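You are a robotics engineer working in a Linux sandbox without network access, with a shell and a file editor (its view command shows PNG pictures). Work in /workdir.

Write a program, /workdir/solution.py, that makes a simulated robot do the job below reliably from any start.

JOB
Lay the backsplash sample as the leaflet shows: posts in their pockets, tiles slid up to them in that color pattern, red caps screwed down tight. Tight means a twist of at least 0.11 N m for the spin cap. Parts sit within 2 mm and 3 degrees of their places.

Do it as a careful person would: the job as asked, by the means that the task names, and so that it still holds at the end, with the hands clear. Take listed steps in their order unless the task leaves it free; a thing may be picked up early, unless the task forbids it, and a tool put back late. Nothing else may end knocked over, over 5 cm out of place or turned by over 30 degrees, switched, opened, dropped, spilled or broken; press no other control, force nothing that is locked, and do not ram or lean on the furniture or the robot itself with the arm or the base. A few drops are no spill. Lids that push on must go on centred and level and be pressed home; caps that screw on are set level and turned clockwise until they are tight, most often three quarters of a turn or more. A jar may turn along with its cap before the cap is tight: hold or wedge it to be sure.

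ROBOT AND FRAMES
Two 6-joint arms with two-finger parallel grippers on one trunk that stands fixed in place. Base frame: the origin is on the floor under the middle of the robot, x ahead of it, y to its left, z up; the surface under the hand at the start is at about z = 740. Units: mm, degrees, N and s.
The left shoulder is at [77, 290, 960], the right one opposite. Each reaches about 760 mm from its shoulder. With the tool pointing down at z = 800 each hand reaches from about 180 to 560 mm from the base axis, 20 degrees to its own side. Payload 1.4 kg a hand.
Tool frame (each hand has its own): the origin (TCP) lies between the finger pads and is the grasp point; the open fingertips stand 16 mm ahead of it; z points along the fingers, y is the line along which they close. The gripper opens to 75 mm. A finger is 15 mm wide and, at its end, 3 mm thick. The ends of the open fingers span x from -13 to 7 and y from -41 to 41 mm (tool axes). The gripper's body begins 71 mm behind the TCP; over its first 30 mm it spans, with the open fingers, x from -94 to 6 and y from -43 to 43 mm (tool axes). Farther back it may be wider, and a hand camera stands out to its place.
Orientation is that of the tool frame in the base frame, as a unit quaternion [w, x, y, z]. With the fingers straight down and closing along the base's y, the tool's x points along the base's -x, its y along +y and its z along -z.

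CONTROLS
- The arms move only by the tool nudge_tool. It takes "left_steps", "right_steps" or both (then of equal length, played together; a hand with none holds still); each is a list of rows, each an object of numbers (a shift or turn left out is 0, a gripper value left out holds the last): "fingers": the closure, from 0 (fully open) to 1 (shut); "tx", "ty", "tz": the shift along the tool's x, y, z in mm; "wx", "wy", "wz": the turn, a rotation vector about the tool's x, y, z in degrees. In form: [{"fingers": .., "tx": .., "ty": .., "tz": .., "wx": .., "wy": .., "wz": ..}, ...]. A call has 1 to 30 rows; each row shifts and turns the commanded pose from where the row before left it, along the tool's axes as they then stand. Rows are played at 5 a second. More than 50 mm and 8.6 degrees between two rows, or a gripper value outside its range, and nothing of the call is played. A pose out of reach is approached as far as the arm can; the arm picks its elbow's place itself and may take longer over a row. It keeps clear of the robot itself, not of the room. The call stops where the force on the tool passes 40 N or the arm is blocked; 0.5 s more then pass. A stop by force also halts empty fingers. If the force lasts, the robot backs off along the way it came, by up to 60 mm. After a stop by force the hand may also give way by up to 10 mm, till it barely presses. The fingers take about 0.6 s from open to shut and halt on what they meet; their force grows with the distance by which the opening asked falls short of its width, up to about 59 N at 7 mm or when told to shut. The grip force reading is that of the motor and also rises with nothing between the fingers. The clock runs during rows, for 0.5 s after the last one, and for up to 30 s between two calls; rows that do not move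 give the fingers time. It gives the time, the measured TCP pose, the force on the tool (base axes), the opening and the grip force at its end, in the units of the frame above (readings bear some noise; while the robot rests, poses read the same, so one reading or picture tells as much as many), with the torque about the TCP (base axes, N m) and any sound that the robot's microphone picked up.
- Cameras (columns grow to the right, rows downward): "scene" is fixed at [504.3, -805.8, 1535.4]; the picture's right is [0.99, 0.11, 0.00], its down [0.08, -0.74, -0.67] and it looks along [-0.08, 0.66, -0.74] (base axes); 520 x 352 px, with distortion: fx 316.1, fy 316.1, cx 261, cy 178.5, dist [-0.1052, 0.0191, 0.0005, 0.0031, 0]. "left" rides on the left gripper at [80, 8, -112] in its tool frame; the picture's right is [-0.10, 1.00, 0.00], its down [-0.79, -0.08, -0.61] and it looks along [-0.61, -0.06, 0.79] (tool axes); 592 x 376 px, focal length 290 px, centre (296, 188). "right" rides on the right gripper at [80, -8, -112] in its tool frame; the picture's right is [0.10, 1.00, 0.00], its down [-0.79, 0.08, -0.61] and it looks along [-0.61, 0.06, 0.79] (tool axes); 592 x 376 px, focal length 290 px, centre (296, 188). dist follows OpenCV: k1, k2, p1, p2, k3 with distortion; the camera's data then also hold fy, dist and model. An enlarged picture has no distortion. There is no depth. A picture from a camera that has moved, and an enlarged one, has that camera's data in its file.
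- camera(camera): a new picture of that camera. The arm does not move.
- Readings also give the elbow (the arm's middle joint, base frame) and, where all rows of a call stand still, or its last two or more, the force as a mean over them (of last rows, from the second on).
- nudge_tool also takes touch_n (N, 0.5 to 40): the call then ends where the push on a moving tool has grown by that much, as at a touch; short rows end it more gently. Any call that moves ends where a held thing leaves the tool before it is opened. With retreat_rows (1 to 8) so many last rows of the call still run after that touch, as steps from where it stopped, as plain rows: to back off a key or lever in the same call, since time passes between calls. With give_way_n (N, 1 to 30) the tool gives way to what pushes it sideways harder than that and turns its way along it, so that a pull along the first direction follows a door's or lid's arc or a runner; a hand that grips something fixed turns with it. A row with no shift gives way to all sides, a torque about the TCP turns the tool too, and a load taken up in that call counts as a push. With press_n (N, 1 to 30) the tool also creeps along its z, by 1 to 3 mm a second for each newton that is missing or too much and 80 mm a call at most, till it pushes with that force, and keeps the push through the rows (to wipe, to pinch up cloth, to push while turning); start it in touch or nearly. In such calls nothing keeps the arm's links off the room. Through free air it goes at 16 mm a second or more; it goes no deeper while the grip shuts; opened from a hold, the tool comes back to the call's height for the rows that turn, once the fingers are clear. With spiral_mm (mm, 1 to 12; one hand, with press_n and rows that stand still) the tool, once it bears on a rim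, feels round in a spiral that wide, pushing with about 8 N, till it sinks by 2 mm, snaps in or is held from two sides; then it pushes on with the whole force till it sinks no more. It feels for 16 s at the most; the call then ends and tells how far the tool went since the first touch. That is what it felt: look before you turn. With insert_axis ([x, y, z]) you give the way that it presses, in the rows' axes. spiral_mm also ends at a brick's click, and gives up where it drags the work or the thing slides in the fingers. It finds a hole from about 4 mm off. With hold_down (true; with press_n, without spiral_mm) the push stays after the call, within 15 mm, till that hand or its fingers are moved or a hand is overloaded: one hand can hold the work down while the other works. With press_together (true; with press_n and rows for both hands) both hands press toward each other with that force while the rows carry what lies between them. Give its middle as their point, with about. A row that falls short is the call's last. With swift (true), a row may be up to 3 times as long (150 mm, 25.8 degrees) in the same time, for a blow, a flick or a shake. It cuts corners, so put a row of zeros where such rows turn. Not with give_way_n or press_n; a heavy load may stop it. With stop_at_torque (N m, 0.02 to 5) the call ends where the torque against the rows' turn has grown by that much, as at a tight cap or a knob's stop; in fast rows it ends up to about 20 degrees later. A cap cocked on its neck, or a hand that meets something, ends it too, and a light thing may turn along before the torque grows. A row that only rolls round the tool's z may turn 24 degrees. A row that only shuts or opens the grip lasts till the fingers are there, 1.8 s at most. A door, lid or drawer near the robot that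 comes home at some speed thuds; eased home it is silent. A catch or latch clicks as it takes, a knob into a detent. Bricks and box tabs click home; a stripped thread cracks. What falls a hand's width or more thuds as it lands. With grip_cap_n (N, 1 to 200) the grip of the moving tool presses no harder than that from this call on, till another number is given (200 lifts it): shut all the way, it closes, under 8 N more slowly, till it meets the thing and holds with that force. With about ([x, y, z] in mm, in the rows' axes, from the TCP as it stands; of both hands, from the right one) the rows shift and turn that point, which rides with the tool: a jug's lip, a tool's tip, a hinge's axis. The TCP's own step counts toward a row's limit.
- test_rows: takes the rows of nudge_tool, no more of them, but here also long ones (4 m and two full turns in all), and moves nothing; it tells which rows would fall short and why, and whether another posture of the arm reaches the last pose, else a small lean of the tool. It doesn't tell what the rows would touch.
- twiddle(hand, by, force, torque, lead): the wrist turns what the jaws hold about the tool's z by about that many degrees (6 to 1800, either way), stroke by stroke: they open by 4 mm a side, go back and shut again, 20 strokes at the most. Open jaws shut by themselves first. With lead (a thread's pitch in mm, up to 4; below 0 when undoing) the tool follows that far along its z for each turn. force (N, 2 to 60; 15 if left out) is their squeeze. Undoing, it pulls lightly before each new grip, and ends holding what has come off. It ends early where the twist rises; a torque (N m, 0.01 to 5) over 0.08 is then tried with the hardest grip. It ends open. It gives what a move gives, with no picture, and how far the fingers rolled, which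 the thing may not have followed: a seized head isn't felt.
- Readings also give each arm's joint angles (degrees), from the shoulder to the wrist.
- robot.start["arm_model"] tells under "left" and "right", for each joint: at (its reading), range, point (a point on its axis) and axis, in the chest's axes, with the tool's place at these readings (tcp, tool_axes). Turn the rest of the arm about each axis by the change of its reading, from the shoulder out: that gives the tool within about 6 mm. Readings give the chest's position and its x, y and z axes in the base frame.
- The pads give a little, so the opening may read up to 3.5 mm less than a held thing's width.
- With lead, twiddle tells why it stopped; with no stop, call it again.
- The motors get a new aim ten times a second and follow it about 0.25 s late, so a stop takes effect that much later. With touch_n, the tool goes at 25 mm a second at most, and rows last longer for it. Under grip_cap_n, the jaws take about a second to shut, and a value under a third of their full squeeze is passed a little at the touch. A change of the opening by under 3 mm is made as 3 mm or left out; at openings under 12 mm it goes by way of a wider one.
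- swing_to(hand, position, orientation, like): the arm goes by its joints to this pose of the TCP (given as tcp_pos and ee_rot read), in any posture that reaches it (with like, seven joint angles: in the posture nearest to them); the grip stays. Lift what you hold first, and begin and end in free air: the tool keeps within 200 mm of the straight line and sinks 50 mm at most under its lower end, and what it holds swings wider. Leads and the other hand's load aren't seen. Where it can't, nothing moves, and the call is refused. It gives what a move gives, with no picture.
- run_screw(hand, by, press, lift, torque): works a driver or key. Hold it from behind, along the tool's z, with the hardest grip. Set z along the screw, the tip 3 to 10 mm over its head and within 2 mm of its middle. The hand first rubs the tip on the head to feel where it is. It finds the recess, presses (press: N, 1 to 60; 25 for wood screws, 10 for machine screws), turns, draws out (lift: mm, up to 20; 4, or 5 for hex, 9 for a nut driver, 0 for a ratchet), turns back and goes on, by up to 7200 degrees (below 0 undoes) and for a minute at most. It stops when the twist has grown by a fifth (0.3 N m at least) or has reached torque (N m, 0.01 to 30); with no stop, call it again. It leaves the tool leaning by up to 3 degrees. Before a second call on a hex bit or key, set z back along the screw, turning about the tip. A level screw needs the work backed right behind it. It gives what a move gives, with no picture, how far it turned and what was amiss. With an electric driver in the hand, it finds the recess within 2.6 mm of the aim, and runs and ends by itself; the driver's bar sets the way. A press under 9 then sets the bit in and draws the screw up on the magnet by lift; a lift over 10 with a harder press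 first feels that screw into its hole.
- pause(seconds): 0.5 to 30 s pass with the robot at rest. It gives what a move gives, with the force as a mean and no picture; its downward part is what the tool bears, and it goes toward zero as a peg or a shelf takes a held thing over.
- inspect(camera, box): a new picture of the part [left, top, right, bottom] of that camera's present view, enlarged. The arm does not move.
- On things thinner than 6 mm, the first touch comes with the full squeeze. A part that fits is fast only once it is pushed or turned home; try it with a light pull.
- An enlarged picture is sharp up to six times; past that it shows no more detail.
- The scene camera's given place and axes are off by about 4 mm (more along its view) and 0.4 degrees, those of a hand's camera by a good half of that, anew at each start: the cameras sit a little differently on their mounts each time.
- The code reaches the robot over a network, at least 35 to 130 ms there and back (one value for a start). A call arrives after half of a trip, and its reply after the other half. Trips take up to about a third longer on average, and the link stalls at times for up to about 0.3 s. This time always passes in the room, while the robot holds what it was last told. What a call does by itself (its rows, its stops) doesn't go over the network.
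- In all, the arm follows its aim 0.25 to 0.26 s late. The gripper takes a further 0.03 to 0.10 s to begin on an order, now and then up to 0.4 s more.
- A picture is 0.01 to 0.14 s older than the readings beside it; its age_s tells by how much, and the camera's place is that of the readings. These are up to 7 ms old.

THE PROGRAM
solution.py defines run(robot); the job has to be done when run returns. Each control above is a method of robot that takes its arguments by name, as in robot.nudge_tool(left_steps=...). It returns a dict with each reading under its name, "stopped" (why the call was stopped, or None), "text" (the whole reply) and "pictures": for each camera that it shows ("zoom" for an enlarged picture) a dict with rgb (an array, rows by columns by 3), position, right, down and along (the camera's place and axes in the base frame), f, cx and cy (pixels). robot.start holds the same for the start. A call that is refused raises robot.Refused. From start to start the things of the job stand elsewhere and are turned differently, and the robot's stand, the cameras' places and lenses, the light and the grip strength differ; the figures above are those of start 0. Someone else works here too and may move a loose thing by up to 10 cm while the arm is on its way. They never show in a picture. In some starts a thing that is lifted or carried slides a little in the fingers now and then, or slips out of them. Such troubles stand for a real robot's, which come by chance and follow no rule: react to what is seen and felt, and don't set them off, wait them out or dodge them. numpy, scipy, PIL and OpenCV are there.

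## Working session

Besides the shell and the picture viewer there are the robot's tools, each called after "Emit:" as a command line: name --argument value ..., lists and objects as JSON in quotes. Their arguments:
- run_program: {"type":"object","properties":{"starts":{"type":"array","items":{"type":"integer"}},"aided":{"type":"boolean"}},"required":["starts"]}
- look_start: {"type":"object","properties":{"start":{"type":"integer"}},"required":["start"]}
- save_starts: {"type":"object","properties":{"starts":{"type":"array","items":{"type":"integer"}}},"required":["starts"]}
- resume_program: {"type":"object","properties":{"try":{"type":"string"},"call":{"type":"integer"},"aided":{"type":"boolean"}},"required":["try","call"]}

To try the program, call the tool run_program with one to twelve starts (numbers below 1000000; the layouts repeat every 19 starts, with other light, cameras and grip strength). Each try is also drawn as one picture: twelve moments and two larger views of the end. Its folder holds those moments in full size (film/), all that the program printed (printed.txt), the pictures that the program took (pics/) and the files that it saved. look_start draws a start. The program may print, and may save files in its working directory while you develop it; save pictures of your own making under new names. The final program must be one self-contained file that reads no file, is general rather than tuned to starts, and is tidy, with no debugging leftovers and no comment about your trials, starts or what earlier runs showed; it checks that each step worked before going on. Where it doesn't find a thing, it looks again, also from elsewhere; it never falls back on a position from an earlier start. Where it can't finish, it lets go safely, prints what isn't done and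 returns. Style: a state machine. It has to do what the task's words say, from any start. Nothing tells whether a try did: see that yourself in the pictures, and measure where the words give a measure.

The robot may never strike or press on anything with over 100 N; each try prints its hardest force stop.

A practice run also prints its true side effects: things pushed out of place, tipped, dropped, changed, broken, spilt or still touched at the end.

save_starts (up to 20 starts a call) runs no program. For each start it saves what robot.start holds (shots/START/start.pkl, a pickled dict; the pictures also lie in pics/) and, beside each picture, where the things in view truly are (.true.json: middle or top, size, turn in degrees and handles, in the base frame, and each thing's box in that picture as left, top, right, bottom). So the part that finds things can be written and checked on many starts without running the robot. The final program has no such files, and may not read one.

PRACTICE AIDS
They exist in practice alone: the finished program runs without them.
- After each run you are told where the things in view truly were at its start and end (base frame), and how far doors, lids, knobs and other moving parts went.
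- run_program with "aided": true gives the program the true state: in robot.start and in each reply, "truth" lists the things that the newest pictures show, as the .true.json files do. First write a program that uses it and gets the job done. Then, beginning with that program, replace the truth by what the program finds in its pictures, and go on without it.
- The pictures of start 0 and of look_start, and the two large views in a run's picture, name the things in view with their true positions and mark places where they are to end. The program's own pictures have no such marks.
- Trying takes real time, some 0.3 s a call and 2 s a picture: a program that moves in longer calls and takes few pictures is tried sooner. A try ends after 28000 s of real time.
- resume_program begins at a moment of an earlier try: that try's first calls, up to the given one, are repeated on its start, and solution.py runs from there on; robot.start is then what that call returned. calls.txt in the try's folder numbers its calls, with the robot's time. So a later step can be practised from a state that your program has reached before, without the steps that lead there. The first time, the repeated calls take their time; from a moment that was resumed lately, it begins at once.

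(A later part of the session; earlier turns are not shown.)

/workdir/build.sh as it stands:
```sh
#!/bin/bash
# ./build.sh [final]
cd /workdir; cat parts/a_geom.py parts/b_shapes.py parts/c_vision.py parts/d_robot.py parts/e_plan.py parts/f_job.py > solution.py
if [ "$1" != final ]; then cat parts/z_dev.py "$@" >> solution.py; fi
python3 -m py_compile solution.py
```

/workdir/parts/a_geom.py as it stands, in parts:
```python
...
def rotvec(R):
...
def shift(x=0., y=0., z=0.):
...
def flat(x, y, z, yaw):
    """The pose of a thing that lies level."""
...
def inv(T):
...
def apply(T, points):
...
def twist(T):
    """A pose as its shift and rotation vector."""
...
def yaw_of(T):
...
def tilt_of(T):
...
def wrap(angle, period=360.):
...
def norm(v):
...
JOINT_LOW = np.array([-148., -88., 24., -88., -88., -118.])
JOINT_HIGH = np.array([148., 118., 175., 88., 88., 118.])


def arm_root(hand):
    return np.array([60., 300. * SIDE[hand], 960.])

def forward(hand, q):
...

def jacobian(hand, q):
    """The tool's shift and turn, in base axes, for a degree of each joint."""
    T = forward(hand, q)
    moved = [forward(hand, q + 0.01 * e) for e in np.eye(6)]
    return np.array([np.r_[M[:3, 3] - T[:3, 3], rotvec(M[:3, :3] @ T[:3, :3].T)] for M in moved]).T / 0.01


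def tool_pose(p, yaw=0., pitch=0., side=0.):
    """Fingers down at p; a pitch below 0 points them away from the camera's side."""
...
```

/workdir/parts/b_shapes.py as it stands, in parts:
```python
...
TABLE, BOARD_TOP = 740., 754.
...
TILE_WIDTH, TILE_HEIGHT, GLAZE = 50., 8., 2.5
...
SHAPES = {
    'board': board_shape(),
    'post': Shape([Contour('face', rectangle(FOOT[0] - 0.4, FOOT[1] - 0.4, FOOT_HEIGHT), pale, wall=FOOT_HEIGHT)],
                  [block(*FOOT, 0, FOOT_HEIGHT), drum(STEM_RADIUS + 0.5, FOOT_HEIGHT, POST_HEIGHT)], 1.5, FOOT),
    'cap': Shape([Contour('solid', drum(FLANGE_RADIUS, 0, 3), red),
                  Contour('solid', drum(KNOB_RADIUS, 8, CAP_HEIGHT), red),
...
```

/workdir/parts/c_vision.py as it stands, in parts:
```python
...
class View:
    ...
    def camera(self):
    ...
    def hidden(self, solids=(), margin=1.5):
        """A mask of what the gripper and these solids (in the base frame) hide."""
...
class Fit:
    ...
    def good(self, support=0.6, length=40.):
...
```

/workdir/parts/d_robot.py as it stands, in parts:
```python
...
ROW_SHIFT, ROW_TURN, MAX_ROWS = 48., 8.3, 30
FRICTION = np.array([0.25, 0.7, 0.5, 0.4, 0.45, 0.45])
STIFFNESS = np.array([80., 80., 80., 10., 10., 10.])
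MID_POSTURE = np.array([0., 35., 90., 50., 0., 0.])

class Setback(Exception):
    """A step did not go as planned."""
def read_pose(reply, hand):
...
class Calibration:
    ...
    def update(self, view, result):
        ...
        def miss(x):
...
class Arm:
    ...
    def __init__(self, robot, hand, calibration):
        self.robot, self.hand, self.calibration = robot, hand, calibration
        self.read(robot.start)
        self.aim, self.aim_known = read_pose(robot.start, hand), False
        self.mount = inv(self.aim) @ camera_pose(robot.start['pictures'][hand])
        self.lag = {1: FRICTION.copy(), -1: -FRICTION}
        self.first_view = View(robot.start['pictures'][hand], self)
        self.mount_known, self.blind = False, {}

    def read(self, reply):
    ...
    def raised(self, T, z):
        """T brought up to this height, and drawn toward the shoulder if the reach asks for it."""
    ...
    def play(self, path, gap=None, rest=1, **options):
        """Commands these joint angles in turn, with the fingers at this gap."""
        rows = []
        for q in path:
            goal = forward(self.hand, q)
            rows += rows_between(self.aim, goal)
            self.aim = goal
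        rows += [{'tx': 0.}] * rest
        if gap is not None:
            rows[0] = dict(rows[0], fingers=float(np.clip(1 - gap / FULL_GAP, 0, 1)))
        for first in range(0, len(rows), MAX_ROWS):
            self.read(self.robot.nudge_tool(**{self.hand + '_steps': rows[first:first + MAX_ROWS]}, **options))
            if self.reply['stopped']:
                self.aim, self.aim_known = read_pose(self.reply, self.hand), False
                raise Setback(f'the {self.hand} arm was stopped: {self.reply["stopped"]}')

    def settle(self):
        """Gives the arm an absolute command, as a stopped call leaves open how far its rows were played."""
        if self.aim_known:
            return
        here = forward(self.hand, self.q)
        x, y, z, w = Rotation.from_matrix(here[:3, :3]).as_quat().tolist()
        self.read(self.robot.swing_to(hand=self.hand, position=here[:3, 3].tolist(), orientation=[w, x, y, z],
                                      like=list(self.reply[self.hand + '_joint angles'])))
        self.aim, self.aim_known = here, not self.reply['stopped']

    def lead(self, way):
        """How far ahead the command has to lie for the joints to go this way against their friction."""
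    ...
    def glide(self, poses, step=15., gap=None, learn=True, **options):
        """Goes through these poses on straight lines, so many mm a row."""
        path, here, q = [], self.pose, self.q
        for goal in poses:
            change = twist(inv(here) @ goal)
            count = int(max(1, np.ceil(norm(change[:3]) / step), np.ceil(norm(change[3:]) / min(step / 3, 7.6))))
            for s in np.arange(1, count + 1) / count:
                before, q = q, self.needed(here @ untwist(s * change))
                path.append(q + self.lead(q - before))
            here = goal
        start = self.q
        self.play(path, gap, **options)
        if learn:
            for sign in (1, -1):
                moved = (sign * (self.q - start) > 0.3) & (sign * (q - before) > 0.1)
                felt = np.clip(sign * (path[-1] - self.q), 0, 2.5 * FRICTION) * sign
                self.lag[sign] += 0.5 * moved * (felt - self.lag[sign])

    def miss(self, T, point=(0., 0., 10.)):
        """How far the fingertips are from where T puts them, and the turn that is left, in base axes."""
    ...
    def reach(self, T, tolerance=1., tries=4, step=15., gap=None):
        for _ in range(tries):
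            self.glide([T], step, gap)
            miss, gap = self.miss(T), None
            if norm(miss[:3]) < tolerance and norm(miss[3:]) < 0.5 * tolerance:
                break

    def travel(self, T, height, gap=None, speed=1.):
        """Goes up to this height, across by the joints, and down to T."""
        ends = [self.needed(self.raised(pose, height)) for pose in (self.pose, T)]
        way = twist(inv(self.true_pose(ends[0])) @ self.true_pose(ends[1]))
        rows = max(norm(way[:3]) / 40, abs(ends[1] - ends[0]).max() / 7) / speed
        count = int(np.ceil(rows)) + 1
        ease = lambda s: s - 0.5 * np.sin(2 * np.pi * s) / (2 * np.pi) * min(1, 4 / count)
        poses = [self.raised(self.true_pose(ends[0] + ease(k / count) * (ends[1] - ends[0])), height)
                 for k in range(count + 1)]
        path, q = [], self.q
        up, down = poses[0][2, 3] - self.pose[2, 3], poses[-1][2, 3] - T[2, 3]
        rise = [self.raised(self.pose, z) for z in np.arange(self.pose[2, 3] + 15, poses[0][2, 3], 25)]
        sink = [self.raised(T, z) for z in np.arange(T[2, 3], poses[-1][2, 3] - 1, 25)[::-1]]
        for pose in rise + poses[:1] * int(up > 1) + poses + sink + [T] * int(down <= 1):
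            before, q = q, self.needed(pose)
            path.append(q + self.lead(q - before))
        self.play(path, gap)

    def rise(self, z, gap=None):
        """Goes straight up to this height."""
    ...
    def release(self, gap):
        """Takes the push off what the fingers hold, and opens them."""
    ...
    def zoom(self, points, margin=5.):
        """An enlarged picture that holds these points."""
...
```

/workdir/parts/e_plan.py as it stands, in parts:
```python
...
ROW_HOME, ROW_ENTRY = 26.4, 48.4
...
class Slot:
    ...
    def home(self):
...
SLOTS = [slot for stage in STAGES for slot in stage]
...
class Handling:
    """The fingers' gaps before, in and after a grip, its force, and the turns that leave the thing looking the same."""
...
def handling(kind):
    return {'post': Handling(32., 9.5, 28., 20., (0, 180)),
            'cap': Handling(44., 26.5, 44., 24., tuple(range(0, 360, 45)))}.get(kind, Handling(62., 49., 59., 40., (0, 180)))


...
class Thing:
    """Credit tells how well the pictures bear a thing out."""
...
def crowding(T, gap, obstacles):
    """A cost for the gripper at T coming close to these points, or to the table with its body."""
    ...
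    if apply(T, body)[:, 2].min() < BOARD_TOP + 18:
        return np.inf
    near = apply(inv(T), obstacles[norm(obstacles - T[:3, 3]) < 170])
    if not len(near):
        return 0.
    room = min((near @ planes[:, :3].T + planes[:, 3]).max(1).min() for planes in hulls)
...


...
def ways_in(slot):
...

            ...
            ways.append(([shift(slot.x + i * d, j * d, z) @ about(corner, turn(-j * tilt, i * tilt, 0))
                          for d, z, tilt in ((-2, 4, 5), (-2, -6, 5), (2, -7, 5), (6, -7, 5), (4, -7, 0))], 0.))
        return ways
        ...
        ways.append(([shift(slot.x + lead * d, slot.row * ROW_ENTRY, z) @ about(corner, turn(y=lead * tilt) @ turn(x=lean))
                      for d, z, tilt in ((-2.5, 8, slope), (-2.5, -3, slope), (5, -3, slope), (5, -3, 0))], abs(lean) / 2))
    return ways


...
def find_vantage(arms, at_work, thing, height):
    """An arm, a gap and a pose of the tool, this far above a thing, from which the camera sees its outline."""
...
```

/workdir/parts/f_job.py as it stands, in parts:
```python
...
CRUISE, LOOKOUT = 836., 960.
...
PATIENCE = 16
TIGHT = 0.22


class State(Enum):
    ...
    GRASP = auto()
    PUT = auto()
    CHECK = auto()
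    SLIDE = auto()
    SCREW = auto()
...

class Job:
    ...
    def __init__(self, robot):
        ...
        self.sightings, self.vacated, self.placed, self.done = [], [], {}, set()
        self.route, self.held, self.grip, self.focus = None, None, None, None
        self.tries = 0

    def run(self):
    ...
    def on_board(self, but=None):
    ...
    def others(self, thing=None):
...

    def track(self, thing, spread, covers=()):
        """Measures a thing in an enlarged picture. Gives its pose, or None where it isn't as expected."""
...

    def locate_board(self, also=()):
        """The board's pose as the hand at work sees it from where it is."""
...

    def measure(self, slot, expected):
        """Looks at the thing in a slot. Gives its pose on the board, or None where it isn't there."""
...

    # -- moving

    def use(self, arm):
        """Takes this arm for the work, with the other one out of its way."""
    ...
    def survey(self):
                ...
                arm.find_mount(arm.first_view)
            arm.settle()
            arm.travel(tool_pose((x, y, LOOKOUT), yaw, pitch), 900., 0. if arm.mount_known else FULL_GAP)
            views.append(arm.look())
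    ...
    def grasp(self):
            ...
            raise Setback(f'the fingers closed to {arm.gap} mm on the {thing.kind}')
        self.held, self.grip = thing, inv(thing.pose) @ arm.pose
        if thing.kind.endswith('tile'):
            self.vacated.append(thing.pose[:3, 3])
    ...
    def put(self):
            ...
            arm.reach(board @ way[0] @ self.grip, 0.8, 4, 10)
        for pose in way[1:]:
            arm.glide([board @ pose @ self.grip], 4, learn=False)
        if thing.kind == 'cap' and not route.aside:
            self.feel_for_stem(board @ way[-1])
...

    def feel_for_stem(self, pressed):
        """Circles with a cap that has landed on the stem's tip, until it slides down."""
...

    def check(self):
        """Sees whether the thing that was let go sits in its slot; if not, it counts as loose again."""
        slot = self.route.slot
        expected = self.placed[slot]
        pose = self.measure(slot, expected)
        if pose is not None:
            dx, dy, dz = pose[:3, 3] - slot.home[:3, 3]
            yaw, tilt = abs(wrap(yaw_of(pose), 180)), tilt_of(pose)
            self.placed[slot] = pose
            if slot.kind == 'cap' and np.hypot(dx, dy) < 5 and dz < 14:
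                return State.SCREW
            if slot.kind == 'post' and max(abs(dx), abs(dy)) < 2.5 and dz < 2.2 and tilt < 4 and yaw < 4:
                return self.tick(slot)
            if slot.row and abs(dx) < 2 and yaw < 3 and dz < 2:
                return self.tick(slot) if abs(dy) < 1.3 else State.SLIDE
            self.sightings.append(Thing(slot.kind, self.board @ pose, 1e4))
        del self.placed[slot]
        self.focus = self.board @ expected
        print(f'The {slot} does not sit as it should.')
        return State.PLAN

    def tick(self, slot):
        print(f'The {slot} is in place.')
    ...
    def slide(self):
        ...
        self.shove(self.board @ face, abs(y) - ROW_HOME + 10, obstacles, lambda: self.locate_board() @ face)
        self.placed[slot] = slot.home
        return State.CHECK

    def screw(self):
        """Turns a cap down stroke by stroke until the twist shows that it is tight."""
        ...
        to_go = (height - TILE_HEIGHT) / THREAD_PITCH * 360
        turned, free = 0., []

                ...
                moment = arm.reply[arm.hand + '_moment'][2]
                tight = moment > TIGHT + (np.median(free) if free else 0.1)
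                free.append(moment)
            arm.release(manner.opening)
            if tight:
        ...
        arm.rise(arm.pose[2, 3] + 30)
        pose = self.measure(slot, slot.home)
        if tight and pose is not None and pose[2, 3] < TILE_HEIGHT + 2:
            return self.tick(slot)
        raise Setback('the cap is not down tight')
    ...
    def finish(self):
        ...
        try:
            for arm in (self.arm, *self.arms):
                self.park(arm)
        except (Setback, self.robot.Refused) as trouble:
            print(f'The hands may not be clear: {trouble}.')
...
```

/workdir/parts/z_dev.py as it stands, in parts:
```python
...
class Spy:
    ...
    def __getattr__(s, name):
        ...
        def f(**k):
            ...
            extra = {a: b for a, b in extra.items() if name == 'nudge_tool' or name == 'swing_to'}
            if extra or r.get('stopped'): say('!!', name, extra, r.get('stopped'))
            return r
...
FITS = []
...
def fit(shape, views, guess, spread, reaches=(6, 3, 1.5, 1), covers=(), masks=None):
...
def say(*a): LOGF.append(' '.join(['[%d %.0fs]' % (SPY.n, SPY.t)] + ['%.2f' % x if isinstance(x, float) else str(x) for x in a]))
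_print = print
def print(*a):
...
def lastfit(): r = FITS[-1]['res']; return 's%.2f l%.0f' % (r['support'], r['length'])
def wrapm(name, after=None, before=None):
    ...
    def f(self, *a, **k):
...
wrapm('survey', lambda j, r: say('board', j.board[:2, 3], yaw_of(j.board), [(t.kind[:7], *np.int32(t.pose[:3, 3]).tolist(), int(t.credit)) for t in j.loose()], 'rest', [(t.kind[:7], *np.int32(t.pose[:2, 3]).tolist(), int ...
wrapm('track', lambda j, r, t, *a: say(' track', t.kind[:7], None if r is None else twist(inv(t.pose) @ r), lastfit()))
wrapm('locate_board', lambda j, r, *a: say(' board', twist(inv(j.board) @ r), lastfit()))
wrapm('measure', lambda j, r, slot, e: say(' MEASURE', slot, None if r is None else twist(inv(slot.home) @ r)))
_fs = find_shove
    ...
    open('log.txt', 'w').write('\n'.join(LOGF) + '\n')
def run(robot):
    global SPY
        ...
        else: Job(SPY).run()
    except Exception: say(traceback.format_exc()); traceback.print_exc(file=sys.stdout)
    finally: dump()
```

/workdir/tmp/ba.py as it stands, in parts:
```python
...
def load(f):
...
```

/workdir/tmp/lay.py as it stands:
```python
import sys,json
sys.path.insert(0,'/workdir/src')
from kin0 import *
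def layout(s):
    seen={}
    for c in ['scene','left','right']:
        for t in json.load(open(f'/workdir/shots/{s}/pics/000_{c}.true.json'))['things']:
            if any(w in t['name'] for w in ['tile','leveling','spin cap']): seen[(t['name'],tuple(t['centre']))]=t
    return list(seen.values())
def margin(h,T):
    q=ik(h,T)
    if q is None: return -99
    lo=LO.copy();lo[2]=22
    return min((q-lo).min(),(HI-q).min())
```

View /workdir/tmp/m.png

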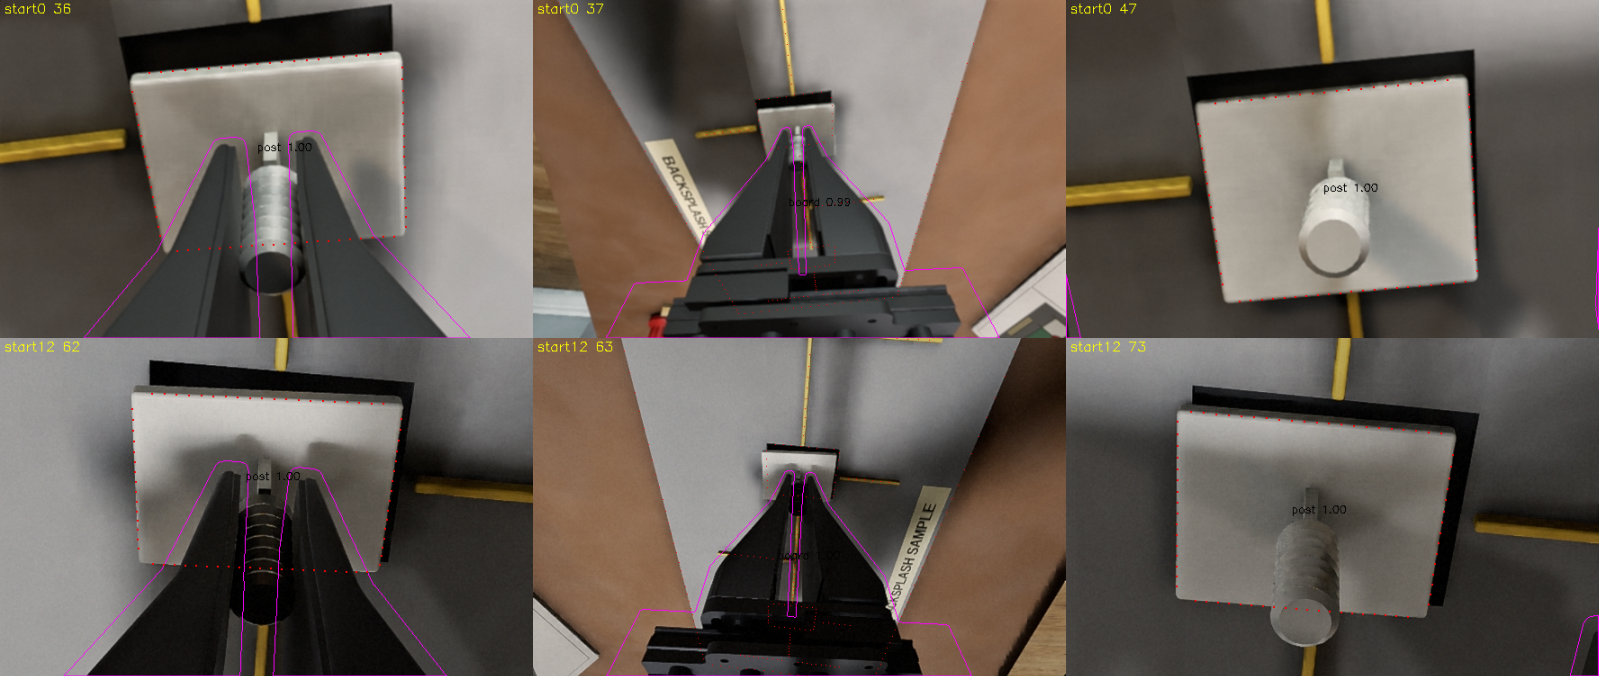

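```bash
cd /workdir && python3 - <<'E'
import re
def sub(f,a,b,n=1):
    s=open('parts/'+f).read(); assert s.count(a)>=1,(f,a); open('parts/'+f,'w').write(s.replace(a,b) if n==0 else s.replace(a,b,n))
sub('a_geom.py','''def jacobian(hand, q):
    """The tool's shift and turn, in base axes, for a degree of each joint."""
    T = forward(hand, q)
    moved = [forward(hand, q + 0.01 * e) for e in np.eye(6)]
    return np.array([np.r_[M[:3, 3] - T[:3, 3], rotvec(M[:3, :3] @ T[:3, :3].T)] for M in moved]).T / 0.01
''','''def room_from_stand(T):
    """How far the gripper at T is from the zone that the robot keeps free round its own stand."""
    x, _, z = np.maximum(apply(T, GRIPPER_BALLS[:, :3]) - STAND_EDGE, 0).T
    return (np.hypot(x, z) - GRIPPER_BALLS[:, 3]).min()
''')
sub('a_geom.py','''JOINT_HIGH = np.array([148., 118., 175., 88., 88., 118.])
''','''JOINT_HIGH = np.array([148., 118., 175., 88., 88., 118.])
STAND_EDGE = (145., 0., 853.)
GRIPPER_BALLS = np.array([(x, side * y, z, radius) for side in (-1, 1) for x, y, z, radius in
                          ((-83, 53, -64, 29), (-20, 26, -56, 57), (-4, 27, -8, 39), (82, 0, -129, 34))], float)
''')
sub('d_robot.py','''        self.mount_known, self.blind = False, {}
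''','''        self.mount_known, self.blind, self.caution = False, {}, 0.
''')
sub('d_robot.py','''STIFFNESS = np.array([80., 80., 80., 10., 10., 10.])
''','')
sub('d_robot.py','''            if self.reply['stopped']:
                self.aim, self.aim_known = read_pose(self.reply, self.hand), False
                raise Setback(f'the {self.hand} arm was stopped: {self.reply["stopped"]}')
''','''            if self.reply['stopped'] or 'out of reach' in self.reply['text']:
                wanted, self.aim, self.aim_known = self.aim, read_pose(self.reply, self.hand), False
                if self.reply['stopped']:
                    raise Setback(f'the {self.hand} arm was stopped: {self.reply["stopped"]}')
                if first + MAX_ROWS < len(rows) or norm(wanted[:3, 3] - self.aim[:3, 3]) > 15:
                    self.caution += 5
                    raise Setback(f'the {self.hand} arm fell short of its way')
''')
sub('d_robot.py','''as a stopped call leaves open how far its rows were played''','''after a call that was stopped or fell short''')
sub('d_robot.py','''            if norm(miss[:3]) < tolerance and norm(miss[3:]) < 0.5 * tolerance:
                break
''','''            if norm(miss[:3]) < tolerance and norm(miss[3:]) < 0.5 * tolerance:
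                return
        if norm(miss[:3]) > tolerance + 6:
            self.aim_known = False
            raise Setback(f'the {self.hand} hand stays {norm(miss[:3]):.0f} mm from its aim')
''')
sub('d_robot.py','''    def travel(self, T, height, gap=None, speed=1.):
        """Goes up to this height, across by the joints, and down to T."""
''','''    def travel(self, T, height, gap=None):
        """Goes up to this height, across by the joints, and down to T. A gap is given only with empty fingers."""
        self.settle()
''')
sub('d_robot.py','''abs(ends[1] - ends[0]).max() / 7) / speed''','''abs(ends[1] - ends[0]).max() / 7)''')
sub('d_robot.py','''            path.append(q + self.lead(q - before))
        self.play(path, gap)
''','''            path.append(q + self.lead(q - before))
        self.play(path, gap, **({} if gap is None else {'grip_cap_n': 200.}))
''')
sub('e_plan.py','''        return np.inf
    return max(55 - q[2], 0) / 12''','''        return np.inf
    if room_from_stand(forward(arm.hand, q)) < 3 + 7 * spare + arm.caution:
        return np.inf
    return max(55 - q[2], 0) / 12''')
sub('e_plan.py',"Handling(32., 9.5, 28., 20., (0, 180))","Handling(32., 9.5, 28., 35., (0, 180))")
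sub('e_plan.py',"((-2, 4, 5), (-2, -6, 5), (2, -7, 5), (6, -7, 5), (4, -7, 0))","((-2, 4, 5), (-2, -6, 5), (9, -6, 5), (9, -8, 0))")
sub('e_plan.py',"((-2.5, 8, slope), (-2.5, -3, slope), (5, -3, slope), (5, -3, 0))","((-2.5, 8, slope), (-2.5, -3, slope), (7, -3, slope), (7, -3, 0))")
sub('f_job.py','''        for pose in way[1:]:
            arm.glide([board @ pose @ self.grip], 4, learn=False)
''','''        arm.glide([board @ pose @ self.grip for pose in way[1:]], 3, learn=False)
''')
sub('f_job.py','''            arm.settle()
            arm.travel(tool_pose((x, y, LOOKOUT)''','''            arm.travel(tool_pose((x, y, LOOKOUT)''')
E
cat tmp/t12.py; cd tmp; time python3 t12.py
```

```text
from off import *
from lay import layout
import time
def mkarms():
    cal=Calibration();cal.state[:]=0;arms=[]
    for h in SIDE:
        a=Arm.__new__(Arm);a.hand=h;a.calibration=cal;a.mount=frame(np.array([[-.1*SIDE[h],1,0],[-.79,-.08*SIDE[h],-.61],[-.61,-.06*SIDE[h],.79]]).T,(80,8*SIDE[h],-112));a.blind={};a.q=MID_POSTURE;a.gap=75
        a.first_view=View(dict(rgb=np.zeros((376,592,3)),f=290,cx=296,cy=188),a);arms.append(a)
    return cal,arms
def sim(s):
    cal,arms=mkarms();T=layout(s);b=[t for t in T if 'backer' in t['name']][0]
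    cal.state[26:]=*b['centre'][:2],b['yaw'];cal.knows_board=True
    j=Job.__new__(Job);j.calibration=cal;j.arms=arms;j.arm=arms[0];j.placed={};j.done=set();j.tries=0;j.sightings=[];j.vacated=[]
    for t in T:
        k={'leveling post':'post','spin cap':'cap'}.get(t['name'],t['name'])
        if k in SHAPES: j.sightings.append(Thing(k,flat(*t['centre'][:2],t['centre'][2]-t['size'][2]/2,t['yaw']),100))
    if s==3: j.sightings.append(Thing('post',flat(215,150,743,30),100))
    out=[];t0=time.time()
    while True:
        try: st=j.plan()
        except Setback as e: out.append(str(e));break
        if st is not State.APPROACH: out.append(st.name);break
        r=j.route;k=r.thing.kind;nm=k[0]+(k.split()[1][0] if ' ' in k else '')
        if r.draw:
            a,g,t=find_shove(arms,j.arm,toward_robot(r.thing),r.draw+3,points_of(j.others(r.thing)));find_vantage(arms,a,r.thing,82)
            out.append('%s:draw%d(%d,g%d)'%(nm,r.draw,180-tilt_of(t),g));r.thing.pose=shift(*toward_robot(r.thing)[:3,0]*r.draw)@r.thing.pose;continue
        j.vacated+=[r.thing.pose[:3,3]]*k.endswith('tile');j.arm=r.arm;c,way=best_put(r.arm,k,r.grip,j.board,r.ways,points_of([o for o in j.others(r.thing) if k!='cap' or o.kind!='post']),.4)
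        d='%s:%s%.0f p%.0f'%(nm,r.arm.hand[0].upper(),r.cost,np.degrees(np.arcsin(r.grip[2,0])))+(' l%.0f'%tilt_of(way[-1]) if tilt_of(way[-1])>1 else '')
        if r.aside: r.thing.pose=j.board@shift(z=3)@way[-1];d+=' ASIDE'
        else:
            j.forget(r.thing);sl=r.slot
            if sl.row:
                a,g,t=find_shove(arms,j.arm,j.board@flat(sl.x,sl.row*73.4,0,-90*sl.row),32,points_of(j.others()));d+=' s%s%.0f%s'%('' if a is j.arm else '*',180-tilt_of(t),'g' if g else '')
            if k=='cap':
                a,g,f,l=find_strokes(arms,j.arm,flat(*apply(j.board,(sl.x,0,13)),0));d+=' t%s%.0f/%d'%('' if a is j.arm else '*',180-tilt_of(g),f-l)
            find_vantage(arms,j.arm,Thing(k,j.board@sl.home),62)
            j.placed[sl]=sl.home;j.done.add(sl);j.tries=0
        out.append(d)
    print(s,'%.0fs'%(time.time()-t0),' | '.join(out))
if __name__=='__main__':
    for s in map(int,sys.argv[1:]) if len(sys.argv)>1 else range(19): sim(s)Traceback (most recent call last):
  File "/workdir/tmp/t12.py", line 41, in <module>
    for s in map(int,sys.argv[1:]) if len(sys.argv)>1 else range(19): sim(s)
                                                                      ~~~^^^
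  File "/workdir/tmp/t12.py", line 20, in sim
    try: st=j.plan()
            ~~~~~~^^
  File "<string>", line 214, in plan
  File "<string>", line 239, in find_route
  File "<string>", line 237, in puts
  File "<string>", line 195, in best_put
  File "<string>", line 114, in strain
AttributeError: 'Arm' object has no attribute 'caution'

real	0m1.257s
user	0m0.863s
sys	0m0.182s
```

```bash
cd /workdir/tmp && sed -i 's/a.blind={};/a.blind={};a.caution=0;/' t12.py && sed -i "s/^    for s in map(int,sys.argv\[1:\]) if len(sys.argv)>1 else range(19): sim(s)/    for s in map(int,sys.argv[1:]) if len(sys.argv)>1 else range(19):\n        try: sim(s)\n        except Setback as e: print(s,'SETBACK',e)/" t12.py && time python3 t12.py; python3 t10.py
```

```text
0 6s p:L0 p0 | p:R0 p0 | gl:L1 p0 s0g | wl:L5 p-18 s*0 | bh:R0 p0 s0 | wh:R0 p0 s8 | gl:R0 p0 s0 | c:R0 p0 t0/180 | c:L0 p0 t0/180 | FINISH
1 6s p:L0 p0 | p:R0 p0 | gl:L1 p-10 s16 | wl:L6 p0 ASIDE | wl:R1 p0 s0 | bh:R0 p0 s0 | wh:R0 p0 s0 | gl:R1 p-18 s0 | c:L0 p0 t0/180 | c:R0 p0 t0/180 | FINISH
2 9s p:L0 p0 | p:R0 p0 | gl:L2 p-10 s20 | wl:draw60(24,g0) | wl:L1 p0 s0 | bh:R6 p0 ASIDE | bh:L1 p0 s0 | wh:R1 p0 s16 | gl:draw45(24,g0) | gl:R2 p9 s24 | c:L0 p0 t0/180 | c:R0 p0 t0/180 | FINISH
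3 4s p:R0 p0 | p:R0 p0 | gl:L2 p-18 s*0 | wl:L1 p0 s0g | bh:R0 p0 s0 | wh:R0 p0 s0 | gl:R0 p0 s0 | c:L0 p0 t0/180 | c:R0 p0 t0/180 | FINISH
4 10s p:L2 p-18 | p:R0 p0 | gl:L8 p-18 l9 s35 | wl:draw60(24,g0) | wl:L12 p0 ASIDE | wl:R7 p0 l9 s24 | bh:R0 p0 s0 | wh:R1 p-18 s16 | gl:draw60(24,g0) | gl:R0 p0 s0 | c:R1 p0 t10/180 | c:L2 p-25 t*25/120 | FINISH
5 4s p:R0 p0 | p:L1 p0 | gl:R4 p-18 s0 | wl:L1 p-10 s16 | bh:R0 p0 s0 | wh:R0 p0 s0 | gl:R0 p0 s0 | c:R1 p0 t0/180 | c:R0 p0 t0/180 | FINISH
6 4s p:L0 p0 | p:R0 p0 | gl:L1 p0 s0 | wl:L2 p-10 s*0 | bh:R0 p0 s0 | wh:R1 p-10 s12 | gl:R0 p0 s0 | c:L0 p0 t0/180 | c:R0 p0 t0/180 | FINISH
7 8s p:R0 p0 | p:L3 p-25 | gl:L8 p0 ASIDE | gl:R2 p-18 s33 | wl:L8 p-10 ASIDE | wl:R1 p0 s8 | bh:R0 p0 s0 | wh:R1 p-10 s8 | gl:R3 p24 s0 | c:R1 p0 t10/180 | c:L6 p0 ASIDE | c:R0 p0 t0/180 | FINISH
8 10s p:R0 p0 | p:L0 p0 | gl:L6 p0 ASIDE | gl:R1 p0 s0 | wl:draw45(24,g0) | wl:L1 p-10 s16 | bh:R2 p9 s20 | wh:R2 p9 s8 | gl:draw105(40,g0) | gl:R1 p-10 s8 | c:L2 p-18 t10/180 | c:R0 p0 t0/180 | FINISH
9 11s p:L1 p0 | p:R1 p0 | gl:L4 p24 s35 | wl:draw60(24,g0) | wl:L14 p0 ASIDE | wl:R9 p-10 l12 s32 | bh:R0 p0 s0 | wh:R7 p-10 ASIDE | wh:L1 p-10 s0 | gl:draw30(32,g0) | gl:R3 p-18 s16 | c:L2 p-18 t25/120 | c:R2 p-18 t25/120 | FINISH
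10 11s p:R0 p0 | p:L3 p-25 | gl:L9 p-18 ASIDE | gl:R1 p0 s0 | wl:draw90(32,g0) | wl:L4 p-18 s20 | bh:R12 p17 l9 s39 | wh:R4 p0 l3 s16 | gl:draw60(32,g0) | gl:R6 p24 l3 s32 | c:R1 p0 t10/180 | c:L8 p0 ASIDE | c:R2 p-25 t25/120 | FINISH
11 5s p:R0 p0 | p:R0 p0 | gl:R2 p-18 s0 | wl:L7 p-10 ASIDE | wl:R1 p0 s0 | bh:R0 p0 s0 | wh:R0 p0 s0 | gl:R1 p-18 s0 | c:R0 p0 t0/180 | c:R2 p-25 t0/180 | FINISH
12 3s p:L0 p0 | p:R0 p0 | gl:L1 p0 s0 | wl:L2 p-18 s*0 | bh:R0 p0 s0 | wh:R0 p0 s0 | gl:R0 p0 s0 | c:L0 p0 t0/180 | c:R0 p0 t0/180 | FINISH
13 7s p:R2 p-18 | p:R2 p-18 | gl:L7 p-10 ASIDE | gl:R1 p0 s8 | wl:L9 p-18 ASIDE | wl:R1 p0 s0 | bh:R0 p0 s0 | wh:R0 p0 s0 | gl:R2 p-18 s0 | c:R0 p0 t0/180 | c:R0 p0 t0/180 | FINISH
14 3s p:R0 p0 | p:L0 p0 | gl:L1 p0 s16 | wl:L1 p0 s0 | bh:R1 p-18 s*0 | wh:R0 p0 s0 | gl:R0 p0 s0 | c:L0 p0 t0/180 | c:R0 p0 t0/180 | FINISH
15 8s p:R0 p0 | p:L2 p-18 | gl:L1 p-10 s8 | wl:L6 p-18 l3 s34 | bh:R1 p-18 s22 | wh:R1 p-10 s0 | gl:draw90(32,g0) | gl:R0 p0 s0 | c:R2 p-18 t10/180 | c:R0 p0 t0/180 | FINISH
16 7s p:L0 p0 | p:R1 p0 | gl:L1 p0 s0 | wl:draw30(16,g0) | wl:L2 p-18 s27 | bh:R1 p-18 s14 | wh:R1 p-10 s0 | gl:draw75(32,g0) | gl:R1 p-10 s0 | c:R2 p-18 t10/180 | c:L0 p0 t0/180 | FINISH
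17 10s p:R0 p0 | p:L2 p-18 | gl:L11 p17 l12 s34 | wl:draw60(24,g0) | wl:L8 p0 ASIDE | wl:R3 p-18 s20 | bh:R0 p0 s0 | wh:R6 p-18 l3 s*8 | gl:draw60(24,g0) | gl:R1 p0 s8 | c:L2 p-25 t25/60 | c:R1 p0 t10/180 | FINISH
18 9s p:R0 p0 | p:R0 p0 | gl:L6 p0 ASIDE | gl:R1 p0 s0 | wl:draw60(24,g0) | wl:L1 p-10 s8 | bh:R3 p-18 s33 | wh:R0 p0 s0 | gl:draw75(24,g0) | gl:R0 p0 s8 | c:R0 p0 t0/180 | c:L2 p-18 t*10/180 | FINISH
0 B [382.0, -107.0] -65.0 leaf [] p1444/390 p2593/375 gR460/437 wR605/423 wh396/359 gF509/327 bh623/333
     bh(377,-426,-94)341 gl(537,-436,-94)496 lp(393,-529,178)404 sc(281,-377,157)234 wh(457,-431,-94)418 gl(463,240,-80)407 lp(307,166,167)281 sc(365,300,40)305 wl(542,253,-80)484
1 B [384.0, -96.0] -98.0 leaf [] p1463/436 p2566/338 gR503/469 wR599/381 wh401/436 gF477/347 bh566/277
     bh(376,-544,-79)399 gl(533,-512,-79)518 lp(354,-456,-149)332 sc(416,-453,-112)387 wh(455,-528,-79)456 gl(430,205,-90)382 lp(307,226,-152)257 sc(238,227,-111)192 wl(510,205,-90)459
2 B [453.0, -5.0] 103.0 leaf [] p1558/465 p2440/526 gR533/419 wR407/486 wh617/504 gF529/536 bh452/588
     bh(444,-331,-97)385 gl(603,-351,-97)545 lp(501,-436,-123)461 sc(376,-283,-97)316 wh(523,-341,-97)464 gl(534,305,-93)474 lp(408,380,75)357 sc(337,265,-20)279 wl(614,301,-93)554
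3 B [317.0, -153.0] 99.0 leaf [([695.0, -205.0], -101.0)] p1592/278 p2450/330 gR579/230 wR432/291 wh645/325 gF539/341 bh438/392
     bh(339,-482,-96)333 gl(498,-499,-96)481 lp(407,-393,-155)359 sc(418,-582,149)455 wh(419,-491,-96)406 gl(378,192,-99)335 sc(303,233,152)252 wl(457,179,-99)415
4 B [534.0, -80.0] -80.0 leaf [] p1552/547 p2666/508 gR588/592 wR697/556 wh491/520 gF576/475 bh671/457
     bh(450,-395,-90)401 gl(610,-395,-90)558 lp(501,-491,49)480 sc(333,-479,137)326 wh(530,-395,-90)479 gl(531,255,-99)473 lp(402,180,149)362 sc(334,198,-14)292 wl(610,242,-99)553
5 B [402.0, -184.0] 89.0 leaf [] p1655/342 p2532/393 gR631/295 wR502/352 wh714/388 gF622/407 bh539/454
     bh(347,-488,-88)343 gl(507,-482,-88)482 lp(276,-530,-88)315 sc(420,-558,-94)442 wh(427,-485,-88)410 gl(409,163,-89)374 lp(293,198,-110)254 sc(337,121,116)329 wl(489,165,-89)449
6 B [377.0, -16.0] -106.0 leaf [] p1416/491 p2489/363 gR461/516 wR528/395 wh358/507 gF405/401 bh476/303
     bh(356,-340,-94)298 gl(515,-352,-94)457 lp(443,-424,76)402 sc(456,-267,111)397 wh(436,-346,-94)378 gl(449,340,-85)391 lp(351,361,141)297 sc(376,261,67)318 wl(529,348,-85)471
7 B [500.0, -162.0] -101.0 leaf [] p1597/502 p2685/430 gR639/541 wR722/475 wh536/489 gF599/419 bh675/372
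     bh(413,-500,-89)405 gl(573,-498,-89)549 lp(283,-566,83)347 sc(324,-418,39)289 wh(493,-499,-89)476 gl(475,161,-97)437 lp(329,251,-177)273 sc(414,215,6)364 wl(555,151,-97)516
8 B [470.0, -111.0] 103.0 leaf [] p1646/442 p2517/472 gR625/393 wR490/428 wh703/490 gF607/498 bh518/532
     bh(487,-453,-88)453 gl(647,-446,-88)604 lp(377,-524,24)388 sc(371,-377,-110)320 wh(567,-449,-88)528 gl(526,228,-87)471 lp(436,213,175)385 sc(346,198,-176)303 wl(606,233,-87)550
9 B [540.0, -12.0] -84.0 leaf [] p1527/596 p2623/532 gR569/637 wR658/578 wh466/577 gF535/516 bh618/474
     bh(482,-371,-69)427 gl(632,-314,-69)572 lp(523,-253,-120)465 sc(568,-420,-146)521 wh(557,-343,-69)498 gl(536,311,-85)476 lp(415,397,-172)368 sc(338,301,74)278 wl(616,318,-85)556
10 B [545.0, -120.0] 91.0 leaf [] p1694/497 p2593/547 gR662/449 wR555/504 wh755/539 gF678/563 bh612/607
     bh(441,-452,-98)410 gl(600,-473,-98)567 lp(354,-421,127)317 sc(457,-537,-176)462 wh(521,-462,-98)488 gl(573,191,-92)524 lp(442,277,15)382 sc(506,271,156)446 wl(653,188,-92)603
11 B [405.0, -248.0] -90.0 leaf [] p1584/368 p2713/345 gR614/413 wR737/394 wh525/340 gF623/301 bh725/303
     bh(350,-557,-89)387 gl(510,-555,-89)517 lp(364,-638,21)454 sc(237,-476,-33)249 wh(430,-556,-89)449 gl(380,174,-96)343 lp(290,91,-95)310 sc(311,202,-79)269 wl(459,166,-96)420
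12 B [363.0, -48.0] -99.0 leaf [] p1416/454 p2513/340 gR458/483 wR548/378 wh355/462 gF425/364 bh511/278
     bh(318,-480,-76)314 gl(474,-441,-76)437 lp(327,-377,157)277 sc(239,-483,157)255 wh(396,-460,-76)372 gl(379,287,-85)319 lp(270,337,-16)213 sc(237,257,-79)182 wl(459,294,-85)399
13 B [462.0, -225.0] -94.0 leaf [] p1606/434 p2720/396 gR641/478 wR750/444 wh544/409 gF630/362 bh723/347
     bh(385,-536,-87)401 gl(545,-527,-87)535 lp(481,-631,85)535 sc(345,-617,-29)426 wh(465,-531,-87)466 gl(484,106,-84)466 lp(325,169,119)295 sc(312,67,95)343 wl(564,113,-84)537
14 B [374.0, -35.0] 93.0 leaf [] p1519/369 p2403/461 gR493/327 wR369/428 wh579/398 gF491/450 bh417/522
     bh(347,-355,-85)292 gl(507,-342,-85)448 lp(232,-427,-168)213 sc(360,-436,-36)329 wh(427,-349,-85)370 gl(447,335,-120)388 lp(367,338,-16)309 sc(314,380,-173)266 wl(517,295,-120)457
15 B [448.0, -131.0] 8.0 leaf [] p1540/350 p2625/497 gR498/368 wR589/510 wh569/300 gF620/412 bh687/526
     bh(412,-534,-90)422 gl(572,-535,-90)563 lp(353,-432,-2)321 sc(344,-594,-34)408 wh(492,-535,-90)491 gl(488,172,-73)446 lp(362,220,153)312 sc(443,63,-158)450 wl(565,195,-73)515
16 B [447.0, -44.0] -13.0 leaf [] p1452/415 p2585/519 gR427/455 wR567/552 wh451/353 gF542/430 bh641/520
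     bh(447,-498,-81)434 gl(605,-472,-81)571 lp(349,-513,177)359 sc(290,-367,21)239 wh(526,-485,-81)501 gl(515,271,-99)455 lp(302,287,-47)242 sc(382,301,174)322 wl(594,258,-99)535
17 B [531.0, -49.0] -99.0 leaf [] p1555/582 p2625/491 gR600/619 wR665/533 wh496/576 gF543/495 bh609/430
     bh(459,-374,-99)405 gl(617,-400,-99)565 lp(391,-466,-122)370 sc(431,-295,67)371 wh(538,-387,-99)485 gl(530,255,-90)472 lp(456,249,-62)399 sc(361,353,77)305 wl(610,255,-90)551
18 B [465.0, -118.0] 85.0 leaf [] p1634/412 p2535/485 gR602/367 wR496/448 wh695/447 gF619/486 bh556/547
     bh(425,-473,-95)403 gl(584,-487,-95)556 lp(379,-543,113)401 sc(439,-383,-82)387 wh(505,-480,-95)480 gl(531,226,-91)476 lp(332,117,116)327 sc(439,207,160)390 wl(611,225,-91)556
real	2m14.681s
user	2m12.248s
sys	0m0.185s
```

```bash
cd /workdir && cat > tmp/ed.py <<'E'
def sub(f,a,b,n=1):
    s=open('/workdir/parts/'+f).read(); assert s.count(a)>=1,(f,a); open('/workdir/parts/'+f,'w').write(s.replace(a,b) if n==0 else s.replace(a,b,n))
def swap(f,start,end,new):
    s=open('/workdir/parts/'+f).read(); i=s.index(start); j=s.index(end,i) if end else len(s); open('/workdir/parts/'+f,'w').write(s[:i]+new+s[j:])
E
python3 - <<'E'
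exec(open('/workdir/tmp/ed.py').read())
swap('f_job.py','    def track(self','    def locate_board','''    def track(self, thing, spread, covers=(), also=(), support=0.65):
        """Measures a thing in an enlarged picture, near its pose or these others. Gives None where it is at none."""
        shape, guesses = SHAPES[thing.kind], [thing.pose, *also]
        view = self.arm.zoom(np.concatenate([Thing(thing.kind, guess).corners for guess in guesses]), 7.)
        masks = [view.hidden([solid for other in covers for solid in other.solids])]
        for reaches in ((4, 2.5, 1.5, 1), (8, 6, 4, 2.5, 1.5, 1)):
            fits = [fit(shape, [view], guess, spread, reaches, masks=masks) for guess in guesses]
            fits = [result for result in fits if result.good(support, 0.4 * sum(shape.size))]
            if fits:
                return max(fits, key=lambda result: result.support - 0.01 * result.surprise).pose
        return None

''')
swap('f_job.py','    def measure(self','    # -- moving','''    def measure(self, slot, *also):
        """Looks at the thing in a slot, as last known or at these poses. Gives its pose on the board, or None."""
        arm, gap, T = find_vantage(self.arms, self.arm, Thing(slot.kind, self.board @ self.placed[slot]), 62.)
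        self.use(arm).travel(T, T[2, 3], gap)
        board = self.locate_board()
        tall = [other for other in self.on_board(but=slot) if other.kind in ('post', 'cap') and slot.row]
        pose = self.track(Thing(slot.kind, board @ self.placed[slot]), (3, 5, 2, 3, 3, 3), tall,
                          [board @ other for other in also], 0.75)
        return None if pose is None else inv(board) @ pose

''')
swap('f_job.py','    def check(self','    def tick','''    def check(self):
        """Sees whether the thing that was let go sits in its slot; if not, it counts as loose again."""
        slot = self.route.slot
        lane = [shift(slot.x, slot.row * y) for y in np.linspace(ROW_HOME, ROW_ENTRY, 3)]
        pose = self.measure(slot, *lane * abs(slot.row))
        if pose is not None:
            dx, dy, dz = pose[:3, 3] - slot.home[:3, 3]
            yaw, tilt = abs(wrap(yaw_of(pose), 180)), tilt_of(pose)
            self.placed[slot] = pose
            if slot.kind == 'cap' and np.hypot(dx, dy) < 5 and dz < 14:
                return State.SCREW
            if slot.kind == 'post' and max(abs(dx), abs(dy)) < 2 and dz < 1.6 and tilt < 3 and yaw < 3:
                return self.tick(slot)
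            if slot.row and abs(dx) < 2 and yaw < 3 and dz < 3:
                return self.tick(slot) if abs(dy) < 1.3 else State.SLIDE
            self.sightings.append(Thing(slot.kind, self.board @ pose, 1e4))
        self.focus = self.board @ self.placed.pop(slot)
        print(f'The {slot} does not sit as it should.')
        return State.PLAN

''')
sub('f_job.py','''                tight = moment > TIGHT + (np.median(free) if free else 0.1)
                free.append(moment)
''','''                tight = moment > TIGHT + min(np.median(free), IDLE_TWIST)
                free.append(moment)
''')
sub('f_job.py','turned, free = 0., []','turned, free = 0., [IDLE_TWIST]')
sub('f_job.py','TIGHT = 0.22\n','TIGHT, IDLE_TWIST = 0.22, 0.09\n')
sub('f_job.py','''        pose = self.measure(slot, slot.home)
        if tight and pose is not None and pose[2, 3] < TILE_HEIGHT + 2:
''','''        self.placed[slot] = slot.home
        pose = self.measure(slot, shift(z=4.5) @ slot.home, shift(z=9) @ slot.home)
        if tight and pose is not None and pose[2, 3] < TILE_HEIGHT + 3.8:
''')
sub('f_job.py','''    PUT = auto()
''','''    PUT = auto()
    PUT_BACK = auto()
''')
sub('f_job.py','''        self.route, self.held, self.grip, self.focus = None, None, None, None
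        self.tries = 0
''','''        self.route = self.held = self.grip = self.origin = self.focus = None
        self.tries = self.fumbles = 0
''')
sub('f_job.py','''        self.held, self.grip = thing, inv(thing.pose) @ arm.pose
''','''        self.held, self.grip, self.origin, self.fumbles = thing, inv(thing.pose) @ arm.pose, thing.pose, 0
''')
sub('f_job.py','''    def feel_for_stem''','''    def put_back(self):
        """Sets the held thing down where it was taken."""
        arm, thing = self.arm, self.held
        resting = self.origin @ self.grip
        arm.travel(arm.raised(resting, resting[2, 3] + 20), CRUISE)
        arm.glide([shift(z=-3) @ resting], 4, learn=False)
        arm.release(handling(thing.kind).release)
        self.held = None
        self.sightings.append(Thing(thing.kind, self.origin, thing.credit))
        arm.rise(arm.pose[2, 3] + 30)
        return State.PLAN

    def feel_for_stem''')
sub('f_job.py','''        arm.settle()
        return State.PUT if self.held else State.PLAN
''','''        arm.settle()
        self.fumbles += 1
        return State.PLAN if not self.held else State.PUT if self.fumbles < 3 else State.PUT_BACK
''')
sub('f_job.py','''        try:
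            for arm in (self.arm, *self.arms):
''','''        try:
            if self.held:
                self.put_back()
            for arm in (self.arm, *self.arms):
''')
sub('z_dev.py',"wrapm('measure', lambda j, r, slot, e:","wrapm('measure', lambda j, r, slot, *e:")
sub('z_dev.py',"wrapm('track', lambda j, r, t, *a: say(' track', t.kind[:7], None if r is None else twist(inv(t.pose) @ r), lastfit()))","wrapm('track', lambda j, r, t, *a: say(' track', t.kind[:7], None if r is None else twist(inv(t.pose) @ r), *['s%.2f l%.0f' % (f['res']['support'], f['res']['length']) for f in FITS[-12:] if f['views'][0]['n'] == SPY.n]))")
sub('z_dev.py',"""            if extra or r.get('stopped'):""","""            extra.update({a: b for a, b in r.items() if 'out of reach' in a})
            if extra or r.get('stopped'):""")
sub('z_dev.py',"""    except Exception: say(""","""        if 'truth' in robot.start: report(SPY.camera(camera='scene')['truth'])
    except Exception: say(""")
sub('z_dev.py',"def run(robot):","""def report(truth):
    b = [t for t in truth if 'backer' in t['name']][0]; B = flat(*b['centre'][:2], BOARD_TOP, b['yaw']); out = []
    for t in truth:
        k = {'leveling post': 'post', 'spin cap': 'cap'}.get(t['name'], t['name'])
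        if k not in SHAPES: continue
        p = apply(inv(B), t['centre']); s = min((s for s in SLOTS if s.kind == k), key=lambda s: norm(s.home[:2, 3] - p[:2]))
        out.append('%s %.1f %.1f z%.1f %s' % (str(s)[:14], *(p[:2] - s.home[:2, 3]), p[2], '' if k == 'cap' else 'y%.1f' % wrap(t['yaw'] - b['yaw'], 180)))
    say('TRUTH', '; '.join(out)); _print('; '.join(out))
def run(robot):""")
E
./build.sh; python3 -c "
import json;print(json.load(open('/workdir/shots/0/pics/000_scene.true.json'))[:2] if True else 0)" 2>&1 | cut -c1-900
```

```text
Traceback (most recent call last):
  File "<string>", line 2, in <module>
    import json;print(json.load(open('/workdir/shots/0/pics/000_scene.true.json'))[:2] if True else 0)
                      ~~~~~~~~~~~~~~~~~~~~~~~~~~~~~~~~~~~~~~~~~~~~~~~~~~~~~~~~~~~~^^^^
KeyError: slice(None, 2, None)
```

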